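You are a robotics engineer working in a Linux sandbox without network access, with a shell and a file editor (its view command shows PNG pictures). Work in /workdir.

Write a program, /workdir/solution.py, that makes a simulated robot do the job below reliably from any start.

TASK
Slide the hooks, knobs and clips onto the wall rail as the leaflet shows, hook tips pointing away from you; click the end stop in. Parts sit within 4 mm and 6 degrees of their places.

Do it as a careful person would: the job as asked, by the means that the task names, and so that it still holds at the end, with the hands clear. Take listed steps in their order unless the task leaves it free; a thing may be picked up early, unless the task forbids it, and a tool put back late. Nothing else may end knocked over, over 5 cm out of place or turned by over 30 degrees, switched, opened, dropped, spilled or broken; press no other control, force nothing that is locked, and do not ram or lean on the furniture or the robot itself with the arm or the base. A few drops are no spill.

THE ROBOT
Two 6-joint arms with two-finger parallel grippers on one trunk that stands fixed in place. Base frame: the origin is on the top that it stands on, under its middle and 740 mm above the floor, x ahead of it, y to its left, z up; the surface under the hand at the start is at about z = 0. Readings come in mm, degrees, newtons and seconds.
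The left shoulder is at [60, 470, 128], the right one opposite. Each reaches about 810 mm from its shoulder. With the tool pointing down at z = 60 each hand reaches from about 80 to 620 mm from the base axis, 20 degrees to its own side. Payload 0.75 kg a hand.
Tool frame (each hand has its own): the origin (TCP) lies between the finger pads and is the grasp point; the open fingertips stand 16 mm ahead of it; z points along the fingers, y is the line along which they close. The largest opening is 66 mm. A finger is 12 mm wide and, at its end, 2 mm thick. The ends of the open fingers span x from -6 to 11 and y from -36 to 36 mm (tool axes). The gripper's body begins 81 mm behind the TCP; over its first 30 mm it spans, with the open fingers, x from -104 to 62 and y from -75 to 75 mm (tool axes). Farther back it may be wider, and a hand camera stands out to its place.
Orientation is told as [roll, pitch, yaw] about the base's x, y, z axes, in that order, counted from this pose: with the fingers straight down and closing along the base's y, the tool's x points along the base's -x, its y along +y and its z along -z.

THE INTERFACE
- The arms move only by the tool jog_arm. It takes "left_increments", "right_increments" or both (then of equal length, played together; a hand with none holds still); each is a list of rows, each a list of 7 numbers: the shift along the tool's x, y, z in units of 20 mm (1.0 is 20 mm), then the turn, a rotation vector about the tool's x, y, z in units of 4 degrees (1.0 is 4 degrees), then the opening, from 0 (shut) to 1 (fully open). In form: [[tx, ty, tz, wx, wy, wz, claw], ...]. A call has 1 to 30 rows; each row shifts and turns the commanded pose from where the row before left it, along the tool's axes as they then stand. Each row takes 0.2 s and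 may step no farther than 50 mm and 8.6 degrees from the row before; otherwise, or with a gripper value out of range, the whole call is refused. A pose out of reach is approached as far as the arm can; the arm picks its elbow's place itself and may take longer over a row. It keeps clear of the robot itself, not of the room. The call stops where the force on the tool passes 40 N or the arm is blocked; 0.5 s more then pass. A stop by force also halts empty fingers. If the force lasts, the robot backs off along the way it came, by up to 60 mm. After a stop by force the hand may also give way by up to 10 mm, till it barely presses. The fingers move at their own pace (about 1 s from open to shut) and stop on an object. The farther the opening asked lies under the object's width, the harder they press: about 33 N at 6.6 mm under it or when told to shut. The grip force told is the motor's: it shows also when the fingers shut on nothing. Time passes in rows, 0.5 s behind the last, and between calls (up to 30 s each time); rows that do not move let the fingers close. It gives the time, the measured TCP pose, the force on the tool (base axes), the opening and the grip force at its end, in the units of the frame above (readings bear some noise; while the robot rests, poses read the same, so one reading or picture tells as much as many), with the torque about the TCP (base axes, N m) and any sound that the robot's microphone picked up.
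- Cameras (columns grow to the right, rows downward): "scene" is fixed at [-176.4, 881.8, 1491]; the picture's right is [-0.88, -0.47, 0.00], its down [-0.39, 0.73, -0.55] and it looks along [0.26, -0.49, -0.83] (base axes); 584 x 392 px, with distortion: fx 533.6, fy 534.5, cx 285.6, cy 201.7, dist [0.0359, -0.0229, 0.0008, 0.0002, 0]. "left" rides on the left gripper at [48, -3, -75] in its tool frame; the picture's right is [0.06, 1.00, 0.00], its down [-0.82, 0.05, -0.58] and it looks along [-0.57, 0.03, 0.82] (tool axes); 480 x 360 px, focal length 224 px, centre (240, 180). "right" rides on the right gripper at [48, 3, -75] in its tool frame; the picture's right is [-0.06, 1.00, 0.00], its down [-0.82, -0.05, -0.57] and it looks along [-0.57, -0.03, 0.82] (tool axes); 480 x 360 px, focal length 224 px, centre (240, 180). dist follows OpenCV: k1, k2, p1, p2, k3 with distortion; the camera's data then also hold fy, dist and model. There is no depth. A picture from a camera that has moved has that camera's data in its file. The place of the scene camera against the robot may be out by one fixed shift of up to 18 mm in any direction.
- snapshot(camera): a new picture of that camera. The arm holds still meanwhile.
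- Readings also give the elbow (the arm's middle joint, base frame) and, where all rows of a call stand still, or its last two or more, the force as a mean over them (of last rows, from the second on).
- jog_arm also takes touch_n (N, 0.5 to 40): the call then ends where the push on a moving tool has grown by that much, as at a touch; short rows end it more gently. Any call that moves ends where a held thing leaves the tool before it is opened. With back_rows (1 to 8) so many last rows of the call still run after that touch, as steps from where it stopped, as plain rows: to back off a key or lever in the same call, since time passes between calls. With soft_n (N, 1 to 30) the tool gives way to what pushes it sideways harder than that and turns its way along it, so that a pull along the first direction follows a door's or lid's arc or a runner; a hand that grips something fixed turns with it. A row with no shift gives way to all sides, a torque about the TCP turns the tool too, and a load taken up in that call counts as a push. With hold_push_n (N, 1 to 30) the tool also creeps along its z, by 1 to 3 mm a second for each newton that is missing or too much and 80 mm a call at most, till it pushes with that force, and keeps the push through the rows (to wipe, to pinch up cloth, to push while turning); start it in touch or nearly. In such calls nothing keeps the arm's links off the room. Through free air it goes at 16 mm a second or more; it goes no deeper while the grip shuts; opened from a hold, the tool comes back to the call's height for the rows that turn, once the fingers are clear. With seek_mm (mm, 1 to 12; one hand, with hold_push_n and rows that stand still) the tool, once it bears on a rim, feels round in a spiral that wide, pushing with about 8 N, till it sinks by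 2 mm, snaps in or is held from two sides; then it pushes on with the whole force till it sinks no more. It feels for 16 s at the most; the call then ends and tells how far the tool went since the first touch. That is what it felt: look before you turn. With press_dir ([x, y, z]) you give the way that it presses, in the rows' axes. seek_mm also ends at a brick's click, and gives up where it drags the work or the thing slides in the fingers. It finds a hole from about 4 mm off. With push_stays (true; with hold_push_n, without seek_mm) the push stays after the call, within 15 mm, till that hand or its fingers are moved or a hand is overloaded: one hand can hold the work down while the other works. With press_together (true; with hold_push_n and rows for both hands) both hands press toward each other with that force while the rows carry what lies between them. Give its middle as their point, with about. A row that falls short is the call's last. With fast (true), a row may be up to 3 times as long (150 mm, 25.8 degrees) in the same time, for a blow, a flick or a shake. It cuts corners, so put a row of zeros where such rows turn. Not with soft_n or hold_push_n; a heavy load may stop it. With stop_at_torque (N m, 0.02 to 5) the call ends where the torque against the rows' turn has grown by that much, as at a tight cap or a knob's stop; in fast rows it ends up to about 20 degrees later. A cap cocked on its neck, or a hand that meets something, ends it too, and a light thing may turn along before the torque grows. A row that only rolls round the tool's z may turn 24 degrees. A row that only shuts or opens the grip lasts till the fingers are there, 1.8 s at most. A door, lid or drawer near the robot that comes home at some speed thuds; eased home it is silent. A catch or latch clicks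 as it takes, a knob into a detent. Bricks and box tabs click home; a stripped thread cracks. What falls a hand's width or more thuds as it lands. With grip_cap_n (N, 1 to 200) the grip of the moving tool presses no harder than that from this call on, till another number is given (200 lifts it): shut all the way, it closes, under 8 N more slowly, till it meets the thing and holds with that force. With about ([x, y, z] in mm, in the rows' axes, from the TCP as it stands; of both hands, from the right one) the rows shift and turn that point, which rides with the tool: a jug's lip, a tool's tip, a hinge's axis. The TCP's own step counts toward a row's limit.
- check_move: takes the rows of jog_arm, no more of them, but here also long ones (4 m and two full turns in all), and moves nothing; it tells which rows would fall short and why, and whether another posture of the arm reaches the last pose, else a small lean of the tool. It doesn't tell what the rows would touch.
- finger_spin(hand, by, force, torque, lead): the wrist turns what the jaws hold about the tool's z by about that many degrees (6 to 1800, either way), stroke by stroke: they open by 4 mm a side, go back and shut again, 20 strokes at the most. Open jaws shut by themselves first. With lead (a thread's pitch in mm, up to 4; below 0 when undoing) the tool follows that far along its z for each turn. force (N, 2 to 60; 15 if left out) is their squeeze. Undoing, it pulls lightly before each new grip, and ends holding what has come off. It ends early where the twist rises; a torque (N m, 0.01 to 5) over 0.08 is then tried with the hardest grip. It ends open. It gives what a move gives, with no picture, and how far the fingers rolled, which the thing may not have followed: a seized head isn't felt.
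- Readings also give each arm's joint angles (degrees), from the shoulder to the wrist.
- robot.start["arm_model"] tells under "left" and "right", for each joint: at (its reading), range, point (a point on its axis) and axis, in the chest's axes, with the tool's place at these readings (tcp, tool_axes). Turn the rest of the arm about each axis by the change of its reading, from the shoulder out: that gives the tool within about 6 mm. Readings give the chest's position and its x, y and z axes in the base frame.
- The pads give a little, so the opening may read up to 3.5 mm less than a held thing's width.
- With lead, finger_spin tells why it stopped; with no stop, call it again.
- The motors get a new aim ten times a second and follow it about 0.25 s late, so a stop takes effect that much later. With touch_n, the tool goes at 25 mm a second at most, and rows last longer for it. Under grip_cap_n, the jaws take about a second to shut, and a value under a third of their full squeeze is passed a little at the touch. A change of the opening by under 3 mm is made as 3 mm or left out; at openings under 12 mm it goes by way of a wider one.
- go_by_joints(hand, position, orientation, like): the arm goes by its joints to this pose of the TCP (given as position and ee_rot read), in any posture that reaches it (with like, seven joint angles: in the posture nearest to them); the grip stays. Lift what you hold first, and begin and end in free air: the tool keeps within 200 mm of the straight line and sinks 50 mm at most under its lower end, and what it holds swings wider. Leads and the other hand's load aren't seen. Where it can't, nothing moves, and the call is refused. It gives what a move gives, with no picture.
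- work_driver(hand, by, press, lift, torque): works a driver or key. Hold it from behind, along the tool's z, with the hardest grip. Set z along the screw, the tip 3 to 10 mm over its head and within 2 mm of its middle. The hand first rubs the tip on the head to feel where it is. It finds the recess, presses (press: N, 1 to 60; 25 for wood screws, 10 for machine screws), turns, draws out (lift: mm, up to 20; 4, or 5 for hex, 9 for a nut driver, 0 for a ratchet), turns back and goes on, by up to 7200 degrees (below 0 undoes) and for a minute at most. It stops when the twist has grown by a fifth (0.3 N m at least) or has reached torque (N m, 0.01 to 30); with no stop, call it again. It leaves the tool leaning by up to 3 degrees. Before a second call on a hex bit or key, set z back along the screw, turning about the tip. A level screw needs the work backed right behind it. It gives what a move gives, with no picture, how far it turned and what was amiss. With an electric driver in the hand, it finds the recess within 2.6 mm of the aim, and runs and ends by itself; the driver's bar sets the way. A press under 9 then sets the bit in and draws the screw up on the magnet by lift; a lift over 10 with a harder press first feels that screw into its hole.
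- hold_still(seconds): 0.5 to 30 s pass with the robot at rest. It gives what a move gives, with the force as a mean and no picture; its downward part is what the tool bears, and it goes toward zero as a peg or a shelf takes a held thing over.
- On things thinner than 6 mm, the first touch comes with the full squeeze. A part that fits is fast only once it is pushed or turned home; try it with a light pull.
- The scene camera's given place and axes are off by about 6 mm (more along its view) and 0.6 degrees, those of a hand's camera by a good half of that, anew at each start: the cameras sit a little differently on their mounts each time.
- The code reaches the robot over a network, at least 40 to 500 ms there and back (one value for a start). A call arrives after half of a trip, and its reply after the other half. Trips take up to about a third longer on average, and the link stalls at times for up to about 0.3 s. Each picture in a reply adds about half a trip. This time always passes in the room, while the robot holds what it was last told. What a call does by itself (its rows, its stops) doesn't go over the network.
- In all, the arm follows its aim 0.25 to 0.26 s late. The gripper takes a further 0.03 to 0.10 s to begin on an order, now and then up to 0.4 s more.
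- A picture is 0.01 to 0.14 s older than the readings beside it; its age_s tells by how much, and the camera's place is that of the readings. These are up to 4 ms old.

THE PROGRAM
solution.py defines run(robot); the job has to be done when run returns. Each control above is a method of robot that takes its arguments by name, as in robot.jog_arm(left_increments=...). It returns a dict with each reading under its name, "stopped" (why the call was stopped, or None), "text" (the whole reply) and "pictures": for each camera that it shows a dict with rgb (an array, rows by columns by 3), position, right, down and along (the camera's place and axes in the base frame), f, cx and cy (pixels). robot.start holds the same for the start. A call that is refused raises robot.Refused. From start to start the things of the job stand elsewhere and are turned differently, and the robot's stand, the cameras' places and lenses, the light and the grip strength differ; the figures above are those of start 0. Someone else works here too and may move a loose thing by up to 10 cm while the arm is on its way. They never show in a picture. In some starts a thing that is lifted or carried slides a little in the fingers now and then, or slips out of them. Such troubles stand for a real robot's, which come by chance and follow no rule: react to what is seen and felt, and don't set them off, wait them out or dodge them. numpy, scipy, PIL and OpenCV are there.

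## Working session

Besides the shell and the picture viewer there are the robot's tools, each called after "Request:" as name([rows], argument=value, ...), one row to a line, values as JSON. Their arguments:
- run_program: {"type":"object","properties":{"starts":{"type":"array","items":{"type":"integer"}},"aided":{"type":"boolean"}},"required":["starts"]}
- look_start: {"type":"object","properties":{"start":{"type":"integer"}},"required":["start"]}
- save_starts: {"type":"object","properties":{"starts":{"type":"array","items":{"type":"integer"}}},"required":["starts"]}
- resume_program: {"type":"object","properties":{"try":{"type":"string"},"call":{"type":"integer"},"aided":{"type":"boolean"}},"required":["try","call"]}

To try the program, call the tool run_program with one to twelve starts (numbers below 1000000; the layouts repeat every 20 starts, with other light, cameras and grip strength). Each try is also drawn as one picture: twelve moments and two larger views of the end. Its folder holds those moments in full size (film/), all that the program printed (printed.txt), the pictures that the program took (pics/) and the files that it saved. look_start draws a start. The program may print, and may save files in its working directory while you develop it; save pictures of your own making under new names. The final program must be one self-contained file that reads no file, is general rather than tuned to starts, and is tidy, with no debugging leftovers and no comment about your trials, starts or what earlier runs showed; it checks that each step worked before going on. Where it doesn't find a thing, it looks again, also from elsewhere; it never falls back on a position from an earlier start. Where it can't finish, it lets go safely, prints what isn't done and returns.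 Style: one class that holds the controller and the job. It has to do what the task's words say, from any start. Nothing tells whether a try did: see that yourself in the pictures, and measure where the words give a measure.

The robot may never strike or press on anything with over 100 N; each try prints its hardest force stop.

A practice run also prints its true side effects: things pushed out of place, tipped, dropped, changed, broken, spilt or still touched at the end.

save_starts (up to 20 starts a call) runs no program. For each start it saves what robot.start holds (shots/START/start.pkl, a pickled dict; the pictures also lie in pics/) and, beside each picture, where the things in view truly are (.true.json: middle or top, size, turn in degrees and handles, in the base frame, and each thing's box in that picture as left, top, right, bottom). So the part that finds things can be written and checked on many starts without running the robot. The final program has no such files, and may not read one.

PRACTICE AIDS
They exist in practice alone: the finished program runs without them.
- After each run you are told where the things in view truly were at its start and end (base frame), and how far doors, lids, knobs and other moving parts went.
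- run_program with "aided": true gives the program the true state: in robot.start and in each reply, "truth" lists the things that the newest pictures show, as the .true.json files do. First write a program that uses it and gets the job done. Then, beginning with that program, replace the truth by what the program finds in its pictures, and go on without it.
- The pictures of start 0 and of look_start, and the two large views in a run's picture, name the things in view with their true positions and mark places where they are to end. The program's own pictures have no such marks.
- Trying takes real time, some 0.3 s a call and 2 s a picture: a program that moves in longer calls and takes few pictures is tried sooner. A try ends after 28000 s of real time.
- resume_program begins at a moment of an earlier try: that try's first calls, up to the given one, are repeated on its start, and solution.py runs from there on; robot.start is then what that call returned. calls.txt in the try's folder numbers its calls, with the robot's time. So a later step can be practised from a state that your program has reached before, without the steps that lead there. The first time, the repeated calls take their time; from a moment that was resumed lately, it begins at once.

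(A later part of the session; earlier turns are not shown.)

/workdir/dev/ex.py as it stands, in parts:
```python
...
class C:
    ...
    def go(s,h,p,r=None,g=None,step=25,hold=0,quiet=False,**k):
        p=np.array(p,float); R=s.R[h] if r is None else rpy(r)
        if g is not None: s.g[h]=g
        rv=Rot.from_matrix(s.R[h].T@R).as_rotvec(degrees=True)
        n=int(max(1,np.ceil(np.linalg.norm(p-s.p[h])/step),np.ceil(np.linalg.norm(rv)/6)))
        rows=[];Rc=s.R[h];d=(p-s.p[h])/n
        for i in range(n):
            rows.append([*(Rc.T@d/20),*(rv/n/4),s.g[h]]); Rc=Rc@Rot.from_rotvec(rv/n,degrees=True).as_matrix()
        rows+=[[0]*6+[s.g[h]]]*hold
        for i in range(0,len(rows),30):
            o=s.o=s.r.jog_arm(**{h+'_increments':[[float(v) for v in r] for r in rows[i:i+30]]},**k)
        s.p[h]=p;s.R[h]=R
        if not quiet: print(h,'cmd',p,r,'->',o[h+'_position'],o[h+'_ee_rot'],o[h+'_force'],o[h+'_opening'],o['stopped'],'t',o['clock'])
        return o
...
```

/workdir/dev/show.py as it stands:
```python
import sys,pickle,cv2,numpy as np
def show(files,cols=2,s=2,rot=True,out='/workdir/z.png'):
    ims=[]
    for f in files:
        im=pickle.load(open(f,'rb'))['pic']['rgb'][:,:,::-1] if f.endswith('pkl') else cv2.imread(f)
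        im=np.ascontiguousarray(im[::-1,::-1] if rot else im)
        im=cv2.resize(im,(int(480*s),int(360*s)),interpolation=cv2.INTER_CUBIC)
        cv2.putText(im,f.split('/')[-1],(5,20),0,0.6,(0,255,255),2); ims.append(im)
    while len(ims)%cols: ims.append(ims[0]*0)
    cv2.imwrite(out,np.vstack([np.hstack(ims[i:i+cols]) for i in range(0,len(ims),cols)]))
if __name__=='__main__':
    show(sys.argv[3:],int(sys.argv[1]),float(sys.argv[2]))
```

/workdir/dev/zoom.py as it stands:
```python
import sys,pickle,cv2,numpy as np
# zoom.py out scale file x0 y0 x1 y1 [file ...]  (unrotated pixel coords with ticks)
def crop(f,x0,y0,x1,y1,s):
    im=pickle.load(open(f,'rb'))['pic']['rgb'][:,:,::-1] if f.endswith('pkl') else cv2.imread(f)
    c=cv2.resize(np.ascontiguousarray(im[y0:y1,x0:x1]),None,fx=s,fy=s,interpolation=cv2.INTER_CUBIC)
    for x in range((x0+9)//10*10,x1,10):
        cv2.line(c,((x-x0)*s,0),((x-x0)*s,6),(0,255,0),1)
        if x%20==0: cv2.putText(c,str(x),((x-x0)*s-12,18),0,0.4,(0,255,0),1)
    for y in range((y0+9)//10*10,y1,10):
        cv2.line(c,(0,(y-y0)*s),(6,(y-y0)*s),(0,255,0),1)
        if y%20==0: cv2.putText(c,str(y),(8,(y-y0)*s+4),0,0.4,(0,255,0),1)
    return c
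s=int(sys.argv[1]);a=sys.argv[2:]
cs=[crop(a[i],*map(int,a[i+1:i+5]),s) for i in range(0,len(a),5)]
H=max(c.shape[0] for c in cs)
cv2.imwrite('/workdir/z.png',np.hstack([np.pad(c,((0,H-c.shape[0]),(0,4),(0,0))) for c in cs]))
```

```bash
cd /workdir; tail -32 runs/008_start0/printed.txt | cut -c1-200; head -29 runs/008_start0/printed.txt | cut -c1-160
```

```text
[288.0, -83.3, 89.3] [1.4, 2.2, 90.1] 48.1
right cmd [290. -80. 110.] [0, 0, 90] -> [288.0, -83.1, 90.1] [1.3, 2.2, 90.1] [0.3, 0.0, -0.4] 19.4 None t 49.0
right cmd [290. -80.  80.] [0, 0, 90] -> [289.9, -80.9, 77.5] [0.3, 0.4, 90.1] [0.2, 1.3, 1.2] 19.4 None t 50.0
right cmd [290. -80. 110.] [0, 0, 90] -> [287.8, -84.7, 87.9] [1.5, 2.4, 90.2] [-0.5, -0.2, -2.1] 19.4 None t 51.1
0
[[-0.03 -0.06 -0.03  0.02  0.16  0.29  0.5   0.57  0.68  0.77  0.84  0.98  1.    1.12  1.23  1.38  1.48  1.5   1.66  1.73  1.76]
 [ 0.21  0.27  0.28  0.28  0.35  0.35  0.4   0.4   0.41  0.44  0.45  0.44  0.45  0.46  0.5   0.53  0.54  0.53  0.54  0.57  0.56]
 [ 0.9   0.8   0.78  0.8   0.73  0.75  0.69  0.68  0.63  0.58  0.59  0.66  0.67  0.66  0.56  0.57  0.57  0.58  0.53  0.49  0.49]
 [ 0.08  0.08  0.08  0.08  0.08  0.08  0.08  0.08  0.08  0.08  0.08  0.06  0.06  0.06  0.06  0.06  0.06  0.08  0.08  0.1   0.1 ]
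 [-0.19 -0.15 -0.14 -0.16 -0.16 -0.18 -0.17 -0.16 -0.12 -0.1  -0.13 -0.32 -0.33 -0.34 -0.28 -0.32 -0.33 -0.2  -0.15  0.    0.02]
 [-0.14 -0.17 -0.14 -0.2  -0.06  0.07  0.08  0.06  0.07  0.05  0.03  0.07 -0.01  0.01  0.02  0.07  0.17 -0.01  0.04 -0.09 -0.06]]
2
[[ 0.12  0.1   0.08  0.06  0.07  0.06  0.04  0.05  0.04  0.02  0.03  0.01 -0.    0.02  0.04  0.05  0.02  0.01 -0.06 -0.04 -0.03]
 [ 0.54  0.45  0.53  0.49  0.53  0.53  0.58  0.61  0.61  0.6   0.59  0.57  0.66  0.65  0.6   0.63  0.62  0.62  0.63  0.61  0.65]
 [ 0.49  0.7   0.61  0.69  0.66  0.73  0.8   0.86  0.92  1.23  1.26  1.44  1.33  1.39  1.52  1.49  1.84  1.89  2.09  2.18  2.38]
 [ 0.1   0.08  0.1  -0.   -0.12 -0.1  -0.08 -0.05 -0.05 -0.03 -0.03 -0.01  0.02  0.02 -0.13 -0.19 -0.2  -0.12 -0.01 -0.01 -0.02]
 [ 0.03 -0.23 -0.08 -0.32 -0.17 -0.1  -0.08 -0.02 -0.08 -0.25 -0.27 -0.29 -0.13 -0.18 -0.23 -0.16 -0.13 -0.13 -0.15 -0.2  -0.09]
 [-0.1  -0.02 -0.05 -0.14 -0.09 -0.11 -0.13 -0.13 -0.14 -0.16 -0.05 -0.07 -0.09 -0.07 -0.01 -0.09 -0.1  -0.04 -0.13 -0.11 -0.09]]
3
[[ 0.02  0.01 -0.01 -0.    0.01  0.02  0.02  0.03 -0.    0.03  0.03  0.03  0.03  0.07  0.1   0.08  0.08  0.09  0.06  0.06  0.1 ]
 [ 0.64  0.65  0.69  0.71  0.72  0.68  0.68  0.7   0.72  0.71  0.71  0.68  0.69  0.69  0.7   0.74  0.74  0.7   0.71  0.72  0.64]
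 [ 1.37  0.96  0.66  0.58  0.55  0.6   0.6   0.57  0.55  0.57  0.58  0.6   0.61  0.63  0.65  0.62  0.63  0.7   0.7   0.72  0.84]
 [ 0.02  0.03  0.07  0.07  0.07  0.36  0.36  0.36  0.79  0.71  0.71  1.08  1.08  1.08  1.31  1.39  1.39  1.59  1.68  1.68  1.97]
 [-0.15 -0.12 -0.07 -0.02  0.01 -0.05 -0.05 -0.04 -0.11 -0.17 -0.19 -0.17 -0.18 -0.2  -0.2  -0.14 -0.16 -0.29 -0.25 -0.28 -0.36]
 [-0.07 -0.09 -0.12 -0.11 -0.1  -0.06 -0.06 -0.05 -0.09 -0.04 -0.04 -0.03 -0.03 -0.09 -0.02 -0.06 -0.06 -0.1  -0.05 -0.05 -0.09]]
4
[[ 0.09  0.1   0.11  0.11  0.09  0.09  0.08  0.08  0.08  0.07  0.07  0.07  0.07  0.07  0.09  0.09  0.09  0.09  0.06  0.05  0.05]
 [ 0.66  0.71  0.7   0.67  0.65  0.64  0.71  0.71  0.72  0.71  0.71  0.73  0.73  0.71  0.72  0.72  0.72  0.72  0.74  0.77  0.77]
 [ 0.86  0.77  0.8   0.84  0.91  0.95  0.82  0.82  0.78  0.79  0.79  0.78  0.76  0.79  0.77  0.77  0.76  0.76  0.68  0.64  0.64]
 [ 0.19  0.13  0.13  0.13  0.13  0.13  0.16  0.16  0.16  0.16  0.16  0.26  0.26  0.26  0.2   0.2   0.2   0.2   0.29  0.29  0.29]
 [-0.41 -0.28 -0.3  -0.32 -0.36 -0.39  0.31  0.31  0.34  0.33  0.33  0.89  0.9   0.89  0.98  0.98  1.    1.    1.61  1.63  1.63]
 [-0.05 -0.13 -0.12 -0.12 -0.13 -0.14 -0.05 -0.05 -0.04 -0.06 -0.06 -0.06 -0.06 -0.07 -0.03 -0.03 -0.03 -0.03 -0.07 -0.07 -0.07]]
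right cmd [290. -80. 150.] [0, 0, 0] -> [292.3, -79.9, 143.4] [-1.1, 0.4, 0.1] [2.7, 4.6, 1.3] 66.1 None t 1.6
right cmd [290. -80. 150.] [0, 0, 90] -> [290.9, -80.1, 143.3] [0.2, 0.7, 89.6] [1.9, 3.8, 0.3] 19.4 None t 5.3
right cmd [290. -80.  90.] [0, 0, 90] -> [290.5, -80.3, 98.9] [-0.8, -1.0, 90.0] [0.8, 1.2, 0.8] 19.4 None t 6.5
right cmd [290. -80.  90.] [0, 0, 90] -> [290.3, -80.6, 97.9] [-0.7, -1.0, 90.0] [0.0, 0.8, 1.7] 19.4 None t 8.5
right cmd [290. -80.  90.] [0, 0, 90] -> [289.8, -80.7, 97.2] [-0.7, -0.9, 90.1] [-0.6, -0.3, 1.2] 19.4 None t 10.4
right cmd [290. -80.  90.] [0, 0, 90] -> [289.6, -80.8, 96.8] [-0.7, -0.8, 90.1] [0.6, -0.1, 1.3] 19.4 None t 12.3
[289.4, -80.9, 95.4] [0.0, -0.9, 1.3]
right cmd [290. -80. 130.] [0, 0, 90] -> [288.3, -82.6, 117.7] [0.5, 1.1, 90.1] [-0.6, 0.3, -2.1] 19.4 None t 19.1
right cmd [290. -80. 130.] [0, 0, 90] -> [289.1, -81.7, 119.9] [0.4, 0.9, 90.1] [0.1, 0.4, -1.6] 19.4 None t 21.0
right cmd [290. -80. 130.] [0, 0, 90] -> [289.1, -81.5, 120.6] [0.3, 0.8, 90.1] [0.1, 0.2, -2.2] 19.4 None t 22.8
right cmd [290. -80. 130.] [0, 0, 90] -> [289.3, -81.2, 121.3] [0.3, 0.7, 90.1] [0.3, 0.3, -1.9] 19.4 None t 24.7
contact
right cmd [290. -80.  50.] [0, 0, 90] -> [291.7, -78.3, 60.0] [-0.6, -0.8, 90.0] [-0.1, 1.1, 0.3] 19.4 None t 26.1
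right cmd [290. -80.  40.] [0, 0, 90] -> [291.4, -79.0, 50.1] [-0.6, -0.7, 90.0] [0.6, 0.5, 0.6] 19.4 None t 27.0
right cmd [290. -80.  35.] [0, 0, 90] -> [291.6, -78.5, 45.3] [-0.6, -0.8, 90.0] [1.4, 0.2, 1.7] 19.4 None t 27.9
right cmd [290. -80.  30.] [0, 0, 90] -> [292.1, -77.9, 39.7] [-0.5, -0.7, 90.0] [0.3, 0.3, 1.8] 19.4 None t 28.7
right cmd [290. -80.  25.] [0, 0, 90] -> [291.6, -78.3, 35.1] [-0.6, -0.8, 90.0] [0.1, 0.4, 5.3] 19.4 None t 29.6
right cmd [290. -80.  20.] [0, 0, 90] -> [292.6, -77.4, 35.1] [-0.8, -1.0, 90.0] [-1.7, -2.3, 15.9] 18.8 None t 30.5
right cmd [290. -80.  15.] [0, 0, 90] -> [293.1, -76.7, 35.0] [-1.1, -1.6, 89.9] [-2.8, -3.9, 19.4] 18.8 None t 31.3
right cmd [290. -80.  10.] [0, 0, 90] -> [294.1, -75.2, 35.1] [-1.3, -2.0, 89.8] [-2.2, -4.8, 23.4] 18.6 None t 32.2
right cmd [290. -80.   5.] [0, 0, 90] -> [295.1, -73.3, 35.1] [-1.7, -2.6, 89.8] [-4.8, -5.8, 25.3] 18.6 None t 33.0
right cmd [290. -80.   5.] [0, 0, 90] -> [295.1, -73.1, 35.0] [-1.7, -2.6, 89.8] [-4.1, -6.3, 30.6] 18.6 None t 35.5
right cmd [290. -80.   5.] [0, 0, 90] -> [295.1, -73.1, 35.0] [-1.7, -2.7, 89.8] [-2.4, -4.7, 30.2] 18.8 None t 37.9
right cmd [290. -80.  15.] [0, 0, 90] -> [294.7, -73.1, 35.0] [-1.7, -2.6, 90.0] [-0.1, 2.6, 14.2] 19.4 None t 38.8
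right cmd [290. -80.  25.] [0, 0, 90] -> [292.4, -76.2, 34.9] [-1.0, -1.6, 90.2] [0.3, 0.0, 8.1] 19.4 None t 39.7
right cmd [290. -80.  35.] [0, 0, 90] -> [289.5, -81.4, 35.2] [-0.1, 0.0, 90.2] [-1.1, -4.0, 0.3] 19.4 None t 40.5
right cmd [290. -80.  45.] [0, 0, 90] -> [288.4, -83.3, 37.1] [0.4, 0.8, 90.2] [-0.6, -1.7, -0.9] 19.4 None t 41.4
right cmd [290. -80.  55.] [0, 0, 90] -> [288.0, -83.9, 41.9] [0.7, 1.3, 90.1] [0.2, -0.8, -1.6] 19.4 None t 42.2
right cmd [290. -80.  60.] [0, 0, 90] -> [288.2, -83.5, 47.5] [0.7, 1.3, 90.1] [-0.9, -0.7, -1.5] 19.4 None t 43.1
```

```bash
cd /workdir; python dev/show.py 4 1 runs/009_start2/r0{0,1,2,3,4,5,6,7}.pkl runs/009_start7/l0{0,1,2,3,4,5,6,7}.pkl; cp z.png z1.png; python dev/zoom.py 5 runs/004_start0/hook1.pkl 200 30 310 210 runs/004_start0/knob1.pkl 200 40 310 200 runs/003_start0/clip2.pkl 190 80 300 220
```

```text
(no output)
```

View /workdir/z1.png

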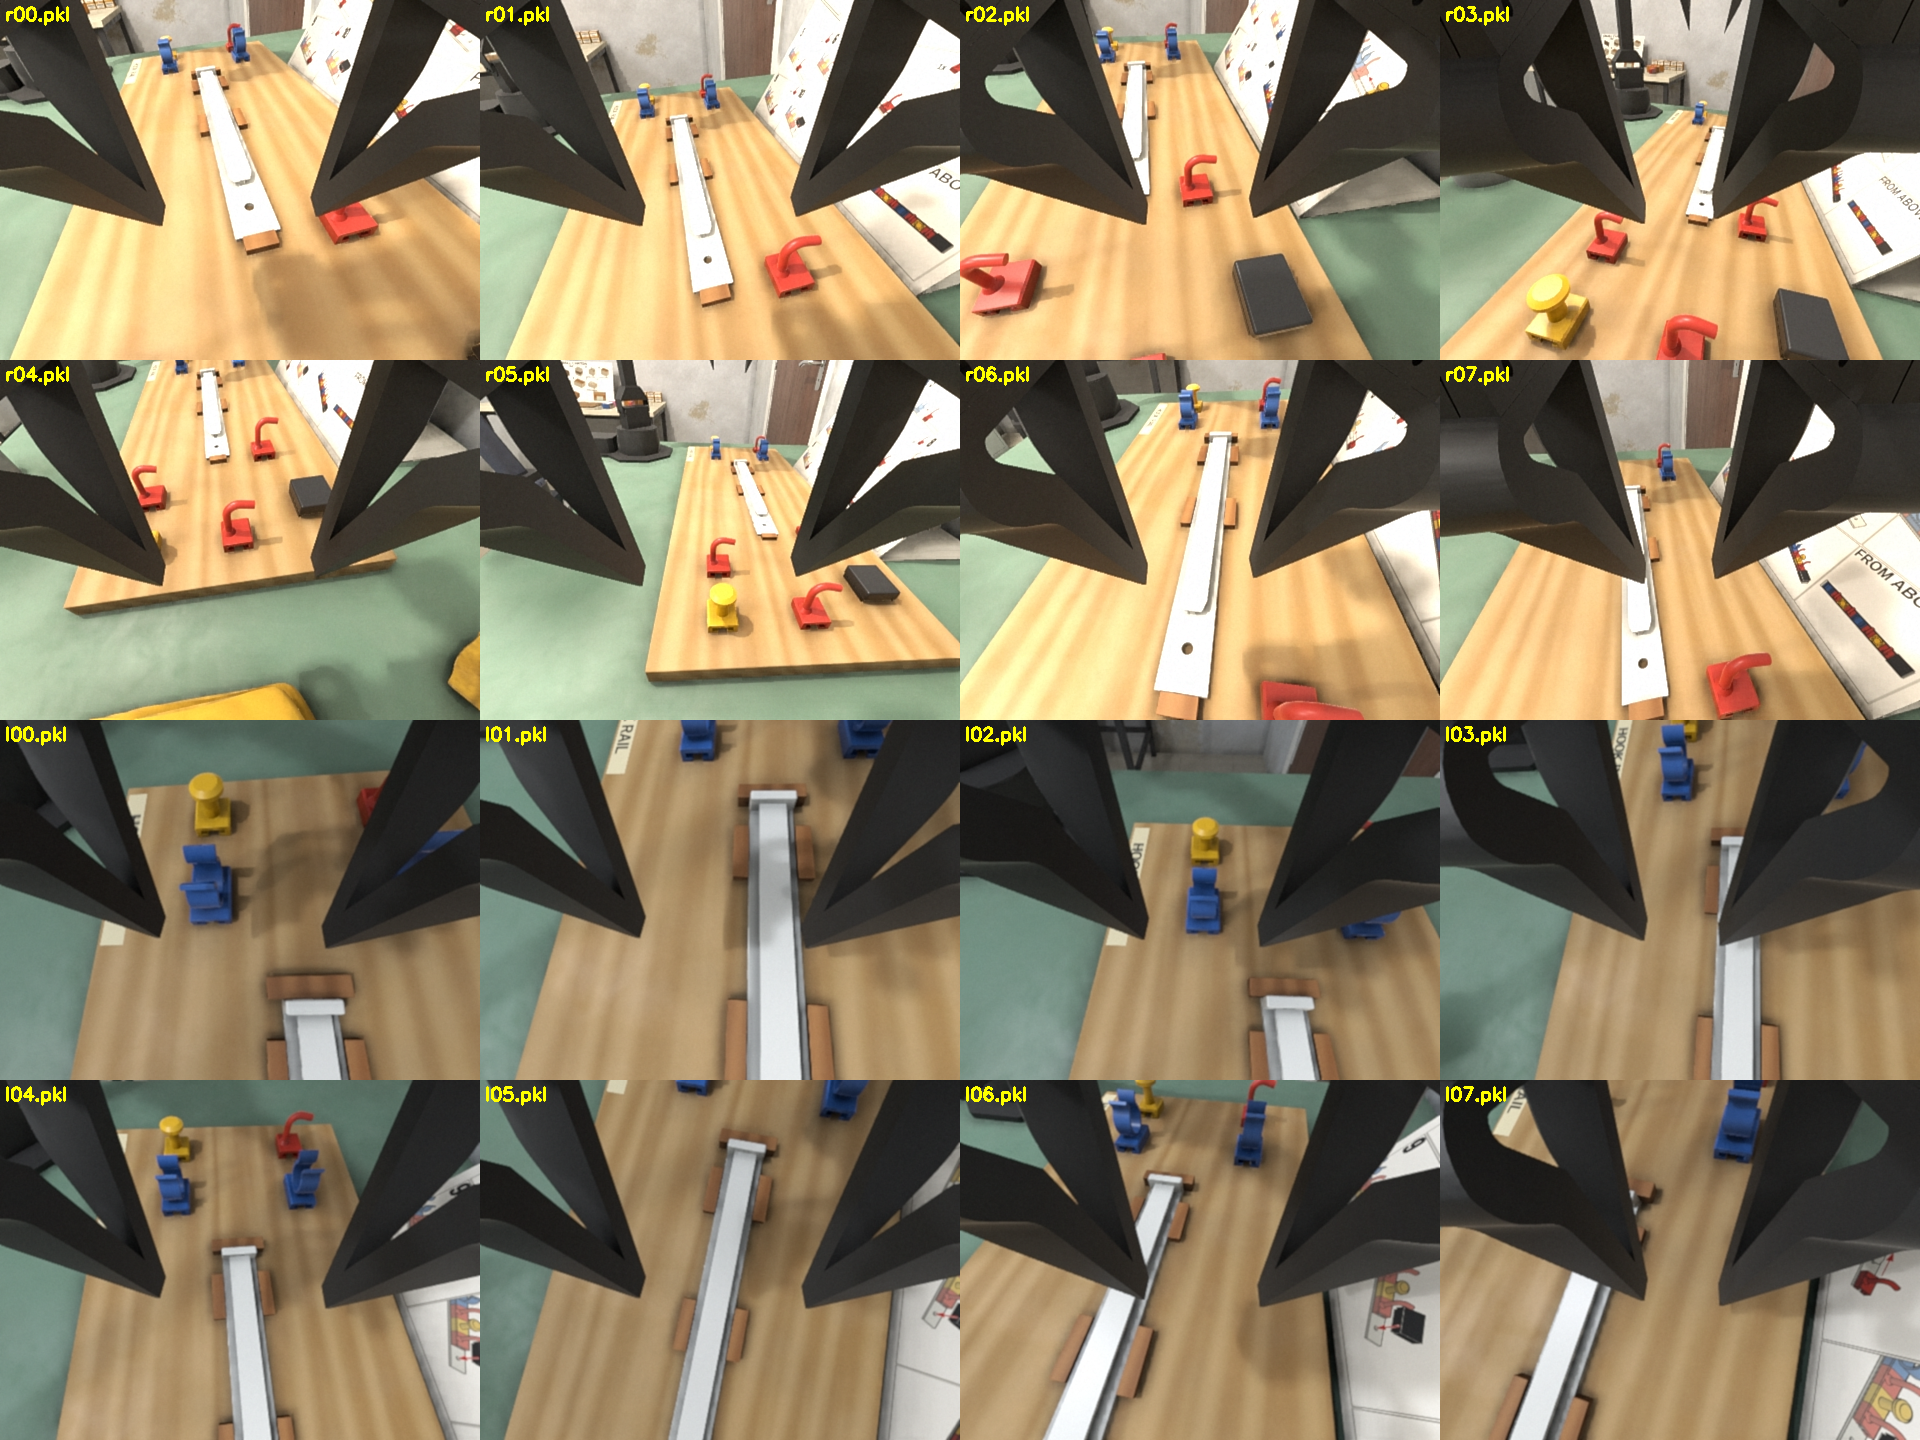

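View /workdir/z.png

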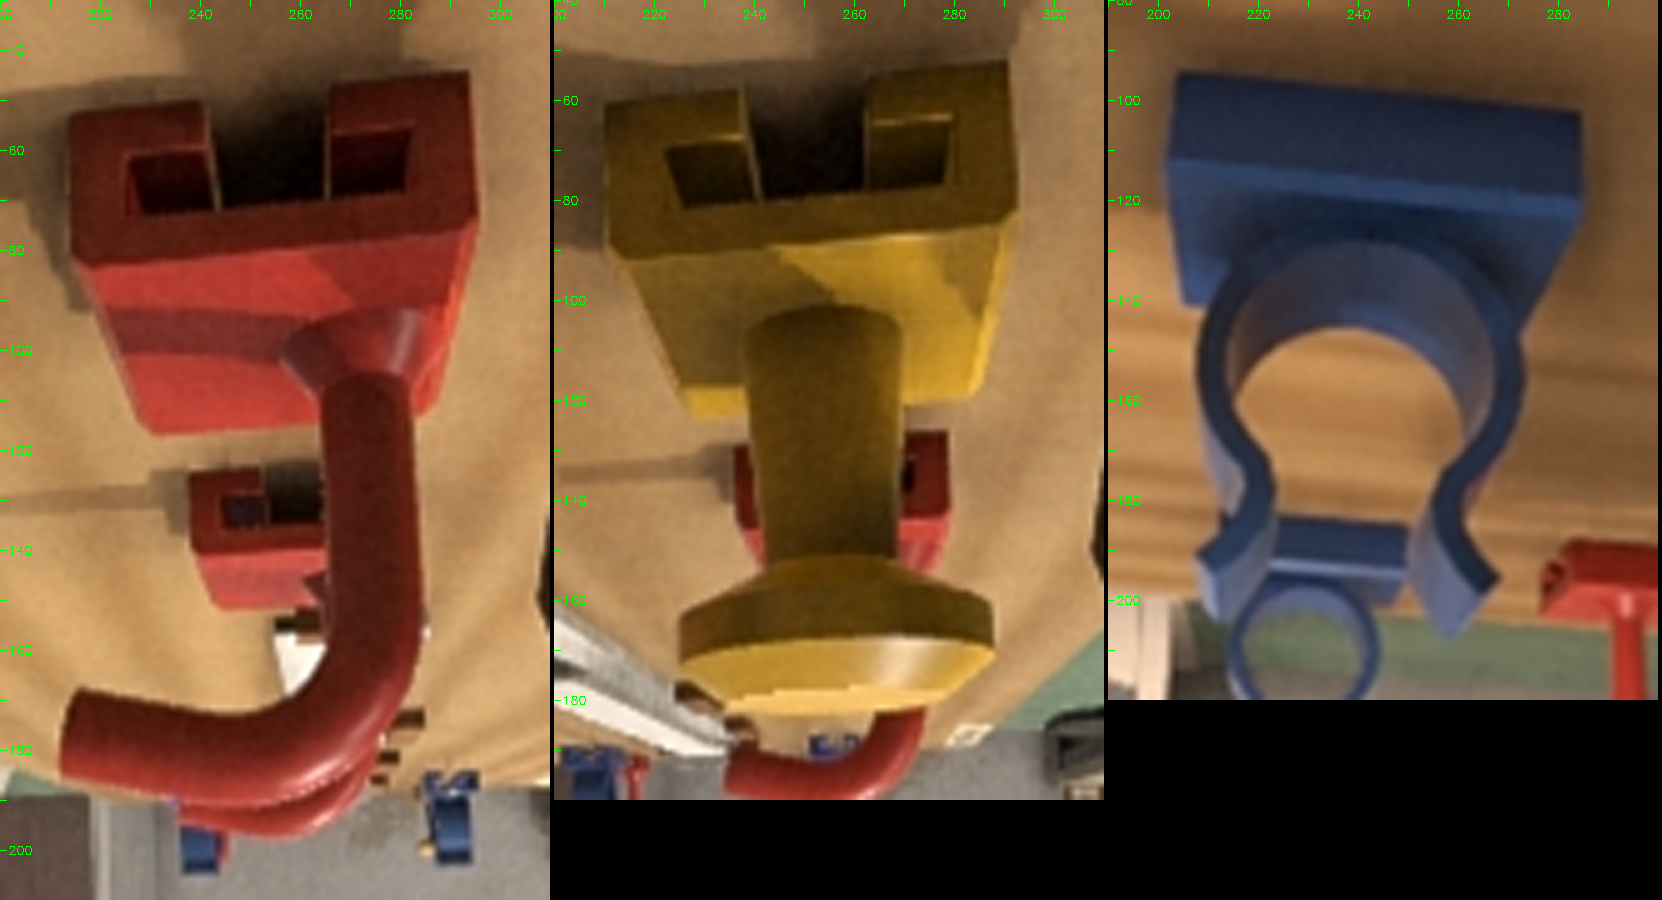

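```bash
cd /workdir; cat > dev/geo.py <<'E'
import numpy as np, cv2, pickle
from types import SimpleNamespace as NS
from scipy.spatial.transform import Rotation
inv=np.linalg.inv
def pose(position=(0,0,0),turn=(0,0,0)):
    T=np.eye(4);T[:3,:3]=Rotation.from_rotvec(np.array(turn,float),degrees=True).as_matrix();T[:3,3]=position;return T
def step_pose(v): return pose(v[:3],v[3:])
def pose_step(T): return np.r_[T[:3,3],Rotation.from_matrix(T[:3,:3]).as_rotvec(degrees=True)]
def carry(T,X): return np.asarray(X,float)@T[:3,:3].T+T[:3,3]
def twists(T):
    """6x6: steps along/about the axes of T -> twist in the parent frame (mm, rad)"""
    R,p=T[:3,:3],T[:3,3];A=np.zeros((6,6));A[:3,:3]=R;A[3:,3:]=np.radians(R);A[:3,3:]=np.cross(p,A[3:,3:].T).T;return A
def box(x0,x1,y0,y1,z0,z1): return np.array([[x,y,z] for x in(x0,x1) for y in(y0,y1) for z in(z0,z1)],float)
def ring(c,r,u=(1,0,0),v=(0,1,0),n=20):
    a=np.arange(n)*2*np.pi/n
    return np.array(c,float)+r*(np.cos(a)[:,None]*np.array(u)+np.sin(a)[:,None]*np.array(v))
F=224.2;CC=np.array([239.5,179.5]);NEAR=15
def project(X): return F*X[...,:2]/X[...,2:]+CC
def hulls(solids,T):
    out=[]
    for S in solids:
        X=carry(T,S);front=X[:,2]>NEAR
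        if not front.any(): continue
        if not front.all():
            a,b=X[front][:,None],X[~front][None]
            X=np.vstack([X[front],(a+(b-a)*((a[...,2:]-NEAR)/(a[...,2:]-b[...,2:]))).reshape(-1,3)])
        uv=project(X);i=cv2.convexHull(uv.astype(np.float32),returnPoints=False)[:,0]
        if len(i)<3: continue
        d=np.roll(uv[i],-1,0)-uv[i];L=np.hypot(*d.T)+1e-9
        out.append(NS(uv=uv[i],X=X[i],length=L,normal=np.c_[d[:,1],-d[:,0]]/L[:,None]))
    return out
def distance(H,uv):
    d=np.full(len(uv),1e3)
    for h in H: d=np.minimum(d,(uv@h.normal.T-(h.uv*h.normal).sum(1)).max(1))
    return d
def outline(H,step):
    X,N=[np.zeros((0,3))],[np.zeros((0,2))]
    for h in H:
        ends=np.r_[0,np.cumsum(h.length)];s=np.arange(step/2,ends[-1],step);e=np.searchsorted(ends,s,'right')-1
        a=((s-ends[e])/h.length[e])[:,None];P=h.X[e];Q=np.roll(h.X,-1,0)[e]
        X.append(P+(Q-P)*a*P[:,2:]/(a*P[:,2:]+(1-a)*Q[:,2:]));N.append(h.normal[e])
    X,N=np.vstack(X),np.vstack(N);uv=project(X)
    ok=(np.abs(uv-CC)<CC-4).all(1)&(X[:,2]>NEAR+1);X,N,uv=X[ok],N[ok],uv[ok]
    ok=(distance(H,uv+.7*N)>.4)&(distance(H,uv+2.5*N)>1)
    return X[ok],uv[ok],N[ok]
def colours(rgb):
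    b=cv2.GaussianBlur(rgb.astype(np.float32),(0,0),.7)+3
    R,G,B=b[...,0],b[...,1],b[...,2]
    w=(G/R>.6)&(G/R<.97)&(B/G>.45)&(B/G<.85)&(R>60)
    wood=np.median(b[w],0) if w.sum()>3000 else np.array([200,160,105.])
    u=np.log(G/R)-np.log(wood[1]/wood[0]);v=np.log(B/G)-np.log(wood[2]/wood[1]);l=np.log(b.sum(2)/wood.sum())
    return dict(red=(u<-.45)&(l>-2),yellow=(v<-.45)&(u>-.3)&(l>-2),blue=(u>.45)&(v>.65),white=(u+v>.36)&(u<.36)&(l>-.6),
          wood=(abs(u)<.13)&(abs(v)<.22)&(l>-1.1),brown=(u<-.1)&(u>-.45)&(v>-.35)&(l>-1.6),dark=(l<-.8)&(u>-.05)&(v>.08)&(u+v<1.05),green=(u>.3)&(v<.6)&(l>-1.2),dim=l<-.7)
def edges(rgb,inside,outside,uv,n,rng):
    d=np.arange(-rng-3,rng+3.01,.5)
    P=(uv[:,None]+d[None,:,None]*n[:,None]).astype(np.float32)
    rm=lambda im:cv2.remap(im,P[...,0],P[...,1],cv2.INTER_LINEAR,borderMode=cv2.BORDER_REPLICATE)
    m,o,col=rm(inside),rm(outside),rm(rgb)
    c=np.arange(6,len(d)-6)
    sc=np.minimum(np.mean([m[:,c-k] for k in range(1,6)],0),np.mean([o[:,c+k] for k in range(1,6)],0))
    j=np.argmax(sc-.2*np.abs(d[c])/(rng+1),1);r=np.arange(len(uv));ok=sc[r,j]>.6;j=c[j]
    w=col[r[:,None],j[:,None]+np.arange(-5,6)]
    b=w[:,-2:].mean(1);dv=w[:,:2].mean(1)-b;c2=(dv**2).sum(1)
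    fr=np.clip(np.einsum('nkc,nc->nk',w-b[:,None],dv)/(c2[:,None]+1e-6),0,1)
    return d[j]-2.75+.5*fr.sum(1),ok&(c2>150)
def slopes(X,n):
    """d(offset along n)/d(twist of the points, camera frame)"""
    g=F*np.c_[n,-(n*X[:,:2]).sum(1)/X[:,2]]/X[:,2:]
    return np.c_[g,np.cross(X,g)]
def cam_of(pic):
    T=np.eye(4);T[:3,:3]=Rotation.from_matrix(np.array([pic['right'],pic['down'],pic['along']]).T).as_matrix();T[:3,3]=pic['position'];return T
def tool_of(o,h):
    T=np.eye(4);T[:3,:3]=Rotation.from_euler('xyz',o[h+'_ee_rot'],degrees=True).as_matrix()@np.diag([-1.,1,-1]);T[:3,3]=o[h+'_position'];return T
def draw(im,uvs,s=2):
    o=cv2.resize(np.ascontiguousarray(im[:,:,::-1]),None,fx=s,fy=s,interpolation=cv2.INTER_CUBIC)
    for uv,c in uvs:
        for p in uv: cv2.circle(o,tuple(int(v) for v in np.round((p+.5)*s-.5)),1 if s>=2 else 0,c,-1)
    return o
E
python - <<'E'
import sys;sys.path.insert(0,'/workdir/dev')
from geo import *
np.set_printoptions(precision=2,suppress=True,linewidth=200)
import glob
for h in('left','right'):
    A=[]
    for s in range(40):
        st=pickle.load(open(f'shots/{s}/start.pkl','rb'));A.append(pose_step(inv(tool_of(st,h))@cam_of(st['pictures'][h])))
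    A=np.array(A);print(h,A.mean(0),A.std(0))
    for s in(0,2,7):
        A=[]
        for f in sorted(glob.glob(f'runs/009_start{s}/{h[0]}??.pkl')):
            d=pickle.load(open(f,'rb'));A.append(pose_step(inv(tool_of(d,h))@cam_of(d['pic'])))
        A=np.array(A);print('  ',s,A.mean(0),A.std(0))
E
python dev/zoom.py 4 runs/009_start2/r00.pkl 100 100 400 330 runs/009_start7/l03.pkl 150 100 310 330
```

```text
left [ 47.95  -2.95 -74.8  -28.08 -26.45  83.64] [0.7  0.59 0.44 0.06 0.06 0.06]
   0 [ 48.79  -3.15 -74.84 -28.06 -26.5   83.67] [0.17 0.21 0.19 0.04 0.03 0.04]
   2 [ 47.8   -2.29 -74.9  -28.05 -26.47  83.58] [0.14 0.2  0.16 0.02 0.03 0.03]
   7 [ 47.37  -3.38 -75.07 -28.13 -26.47  83.63] [0.16 0.22 0.18 0.03 0.03 0.04]
right [ 47.91   2.88 -74.75 -26.86 -28.53  90.23] [0.31 0.18 0.43 0.07 0.06 0.06]
   0 [ 47.86   2.86 -74.87 -26.86 -28.59  90.22] [0.17 0.17 0.19 0.03 0.04 0.04]
   2 [ 48.02   2.84 -74.79 -26.87 -28.54  90.14] [0.15 0.18 0.17 0.04 0.05 0.03]
   7 [ 46.19   2.82 -72.33 -26.93 -28.56  90.22] [0.12 0.16 0.14 0.04 0.05 0.03]
```

View /workdir/z.png

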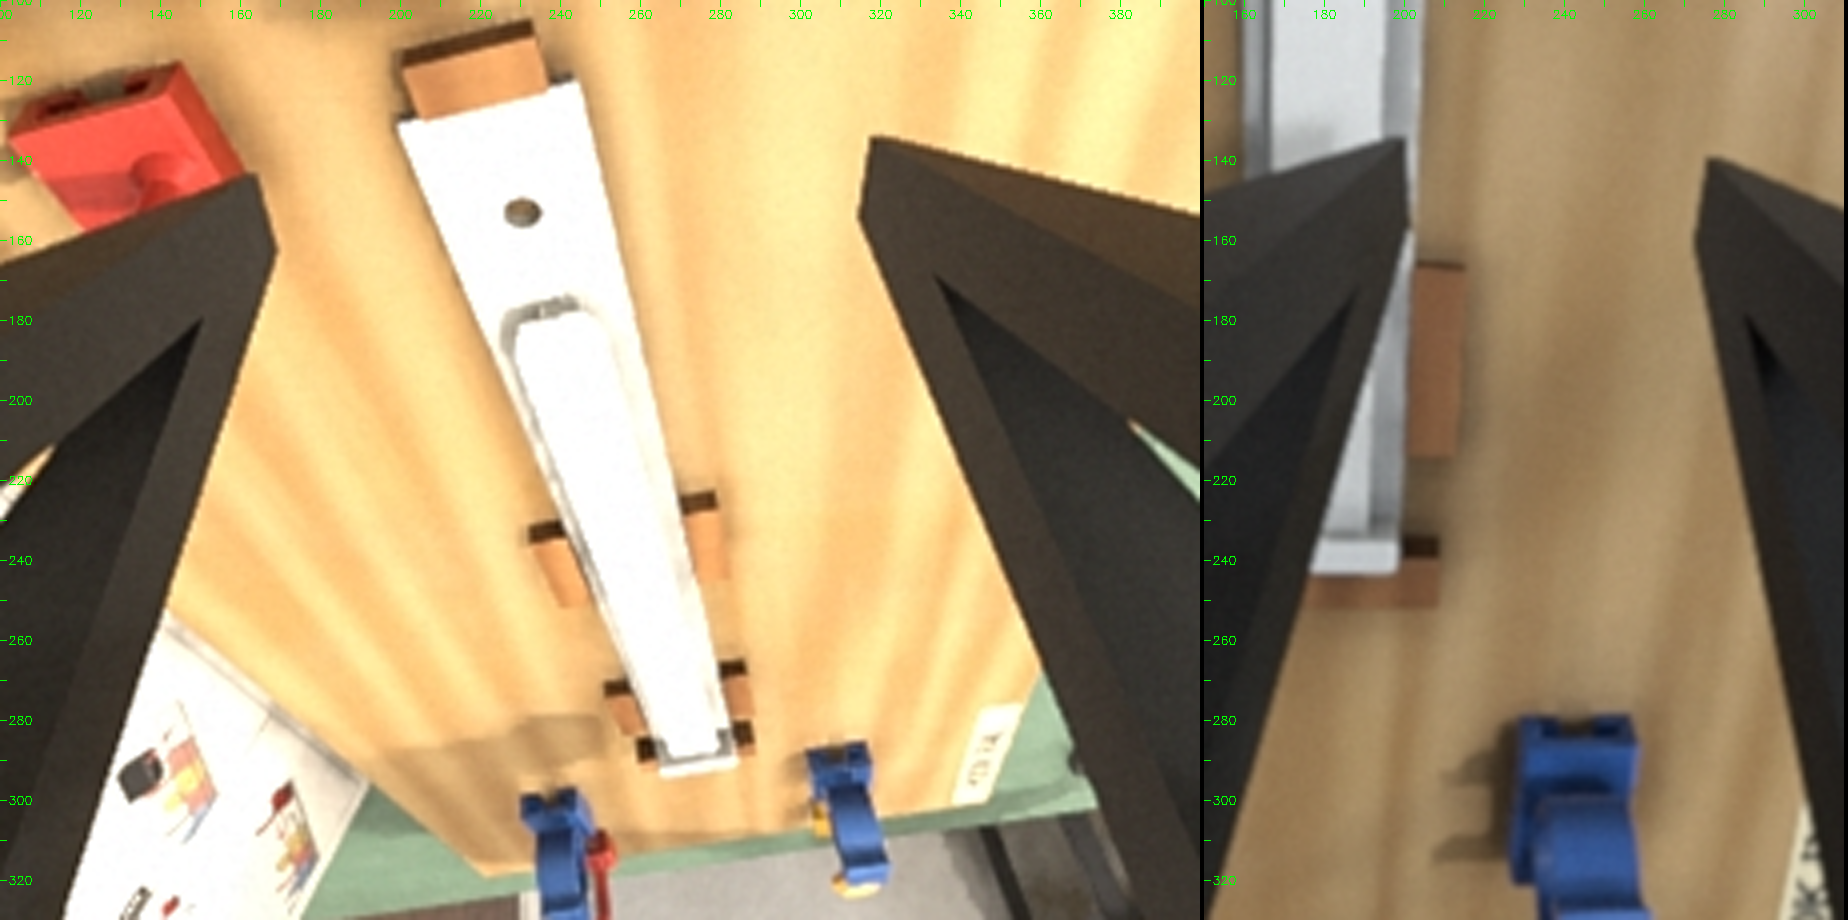

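```bash
cd /workdir; cat > dev/fitfinger.py <<'E'
import sys;sys.path.insert(0,'/workdir/dev')
from geo import *
import glob
from scipy.optimize import least_squares
from scipy.sparse import lil_matrix
np.set_printoptions(precision=2,suppress=True,linewidth=200)
D=dict(xa=-6,xb=6,fa=.29,fb=.29,tip=16,t0=2,t1=.3,lean=0.02,y0=0)
def fingers(d,op,up=36):
    w=op/2+d['y0']
    a=np.array([[x,w+y,d['tip']] for x in(d['xa'],d['xb']) for y in(0,d['t0'])]+[[x,w+y,d['tip']-up] for x in(d['xa']-up*d['fa'],d['xb']+up*d['fb']) for y in(up*d['lean'],d['t0']+up*d['t1'])])
    return [a,a*[1,-1,1]]
V=[];G={}
for s in range(40):
    st=pickle.load(open(f'shots/{s}/start.pkl','rb'))
    for h in('left','right'):
        G[s,h]=inv(tool_of(st,h))@cam_of(st['pictures'][h]);V.append(NS(k=(s,h),rgb=st['pictures'][h]['rgb'],op=st[h+'_opening']))
        if np.linalg.norm(G[s,h][[0,2],3]-[48,-74.8])>1.5: print(s,h,G[s,h][:3,3])
for s in(0,2,7):
    for h in('left','right'):
        for i in(1,2,3,6,7,10,11):
            d=pickle.load(open(f'runs/009_start{s}/{h[0]}{i:02d}.pkl','rb'));V.append(NS(k=(s,h),rgb=d['pic']['rgb'],op=d[h+'_opening']))
for v in V:
    m=colours(v.rgb);v.i=m['dim'].astype(np.float32);v.f=v.rgb.astype(np.float32)
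ks=list(G);keys=list(D);x0=np.array([D[k] for k in keys],float);n=len(keys)
x=np.r_[x0,np.zeros(6*len(ks))]
def cam(x,k): i=n+6*ks.index(k);return G[k]@step_pose(x[i:i+6])
for rng in(25,16,10,5,3,2):
    d=dict(zip(keys,x))
    for v in V:
        C=cam(x,v.k);X,uv,N=outline(hulls(fingers(d,v.op),inv(C)),3)
        z=carry(C,X)[:,2];k=z>d['tip']-32;uv,N=uv[k],N[k]
        off,ok=edges(v.f,v.i,1-v.i,uv,N,rng);v.uv=(uv+off[:,None]*N)[ok];v.n=len(uv)
    def res(x):
        d=dict(zip(keys,x))
        return np.concatenate([distance(hulls(fingers(d,v.op,60),inv(cam(x,v.k))),v.uv) for v in V]+[(x[:n]-x0)*[1,1,5,5,3,1,5,5,1],(x[n:].reshape(-1,6)/[3,3,3,.25,.25,.25]).ravel()])
    S=lil_matrix((len(res(x)),len(x)));r=0
    for v in V:
        S[r:r+len(v.uv),:n]=1;i=n+6*ks.index(v.k);S[r:r+len(v.uv),i:i+6]=1;r+=len(v.uv)
    for i in range(len(x)): S[r+i,i]=1
    s=least_squares(res,x,jac_sparsity=S,loss='soft_l1',f_scale=max(.5,rng/6),max_nfev=10,x_scale='jac');x=s.x
    print(rng,np.median(abs(s.fun[:r])),np.mean([len(v.uv)/v.n for v in V]),{k:round(float(a),3) for k,a in zip(keys,x)})
M=x[n:].reshape(-1,6)
for h in(0,1): print(M[h::2].mean(0),M[h::2].std(0),abs(M[h::2]).max(0))
print(np.sort([len(v.uv)/v.n for v in V])[:10])
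d=dict(zip(keys,x));ims=[]
for i in(3,14,81,82,95,103):
    v=V[i];ims.append(draw(v.rgb,[(outline(hulls(fingers(d,v.op,75),inv(cam(x,v.k))),4)[1],(255,0,0)),(v.uv,(0,255,0))],1.3 if 0 else 2))
cv2.imwrite('z.png',cv2.resize(np.vstack([np.hstack(ims[r*3:r*3+3]) for r in range(2)]),None,fx=.66,fy=.66,interpolation=cv2.INTER_AREA))
pickle.dump((d,{k:cam(x,k) for k in ks}),open('dev/finger.pk','wb'))
E
time python dev/fitfinger.py
```

```text
7 right [ 46.23   2.69 -72.24]
9 left [ 45.53  -3.35 -72.22]
25 0.8166734004010188 0.9737540632796813 {'xa': -4.332, 'xb': 6.054, 'fa': 0.23, 'fb': 0.282, 'tip': 16.2, 't0': 2.325, 't1': 0.281, 'lean': 0.045, 'y0': 0.32}
16 0.16310891501452218 0.9859999036766562 {'xa': -2.916, 'xb': 7.152, 'fa': 0.353, 'fb': 0.229, 'tip': 15.988, 't0': 1.322, 't1': 0.365, 'lean': 0.097, 'y0': 0.172}
10 0.14013453753781135 0.9769932788030669 {'xa': -2.514, 'xb': 7.493, 'fa': 0.348, 'fb': 0.218, 'tip': 15.996, 't0': 1.424, 't1': 0.398, 'lean': 0.095, 'y0': 0.153}
5 0.1190200101468406 0.9658019171529465 {'xa': -2.418, 'xb': 7.503, 'fa': 0.352, 'fb': 0.212, 'tip': 16.008, 't0': 1.597, 't1': 0.415, 'lean': 0.096, 'y0': 0.125}
3 0.1102221789740696 0.957510590614439 {'xa': -2.389, 'xb': 7.507, 'fa': 0.355, 'fb': 0.209, 'tip': 15.979, 't0': 1.706, 't1': 0.423, 'lean': 0.098, 'y0': 0.098}
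2 0.10775590397577162 0.9521530559961506 {'xa': -2.352, 'xb': 7.516, 'fa': 0.356, 'fb': 0.208, 'tip': 15.991, 't0': 1.772, 't1': 0.425, 'lean': 0.098, 'y0': 0.093}
[-0.22  0.56  0.24  0.01 -0.06  0.06] [2.17 2.04 4.07 0.21 0.54 0.5 ] [ 7.    5.26 11.78  0.84  3.42  2.8 ]
[ 0.32 -0.34  1.35 -0.23 -0.04 -0.03] [2.05 3.72 4.93 1.45 0.09 0.19] [ 5.17 19.66 13.39  9.26  0.24  0.46]
[0.61 0.65 0.74 0.77 0.84 0.86 0.88 0.89 0.89 0.89]
real	0m15.181s
user	0m20.063s
sys	0m0.556s
```

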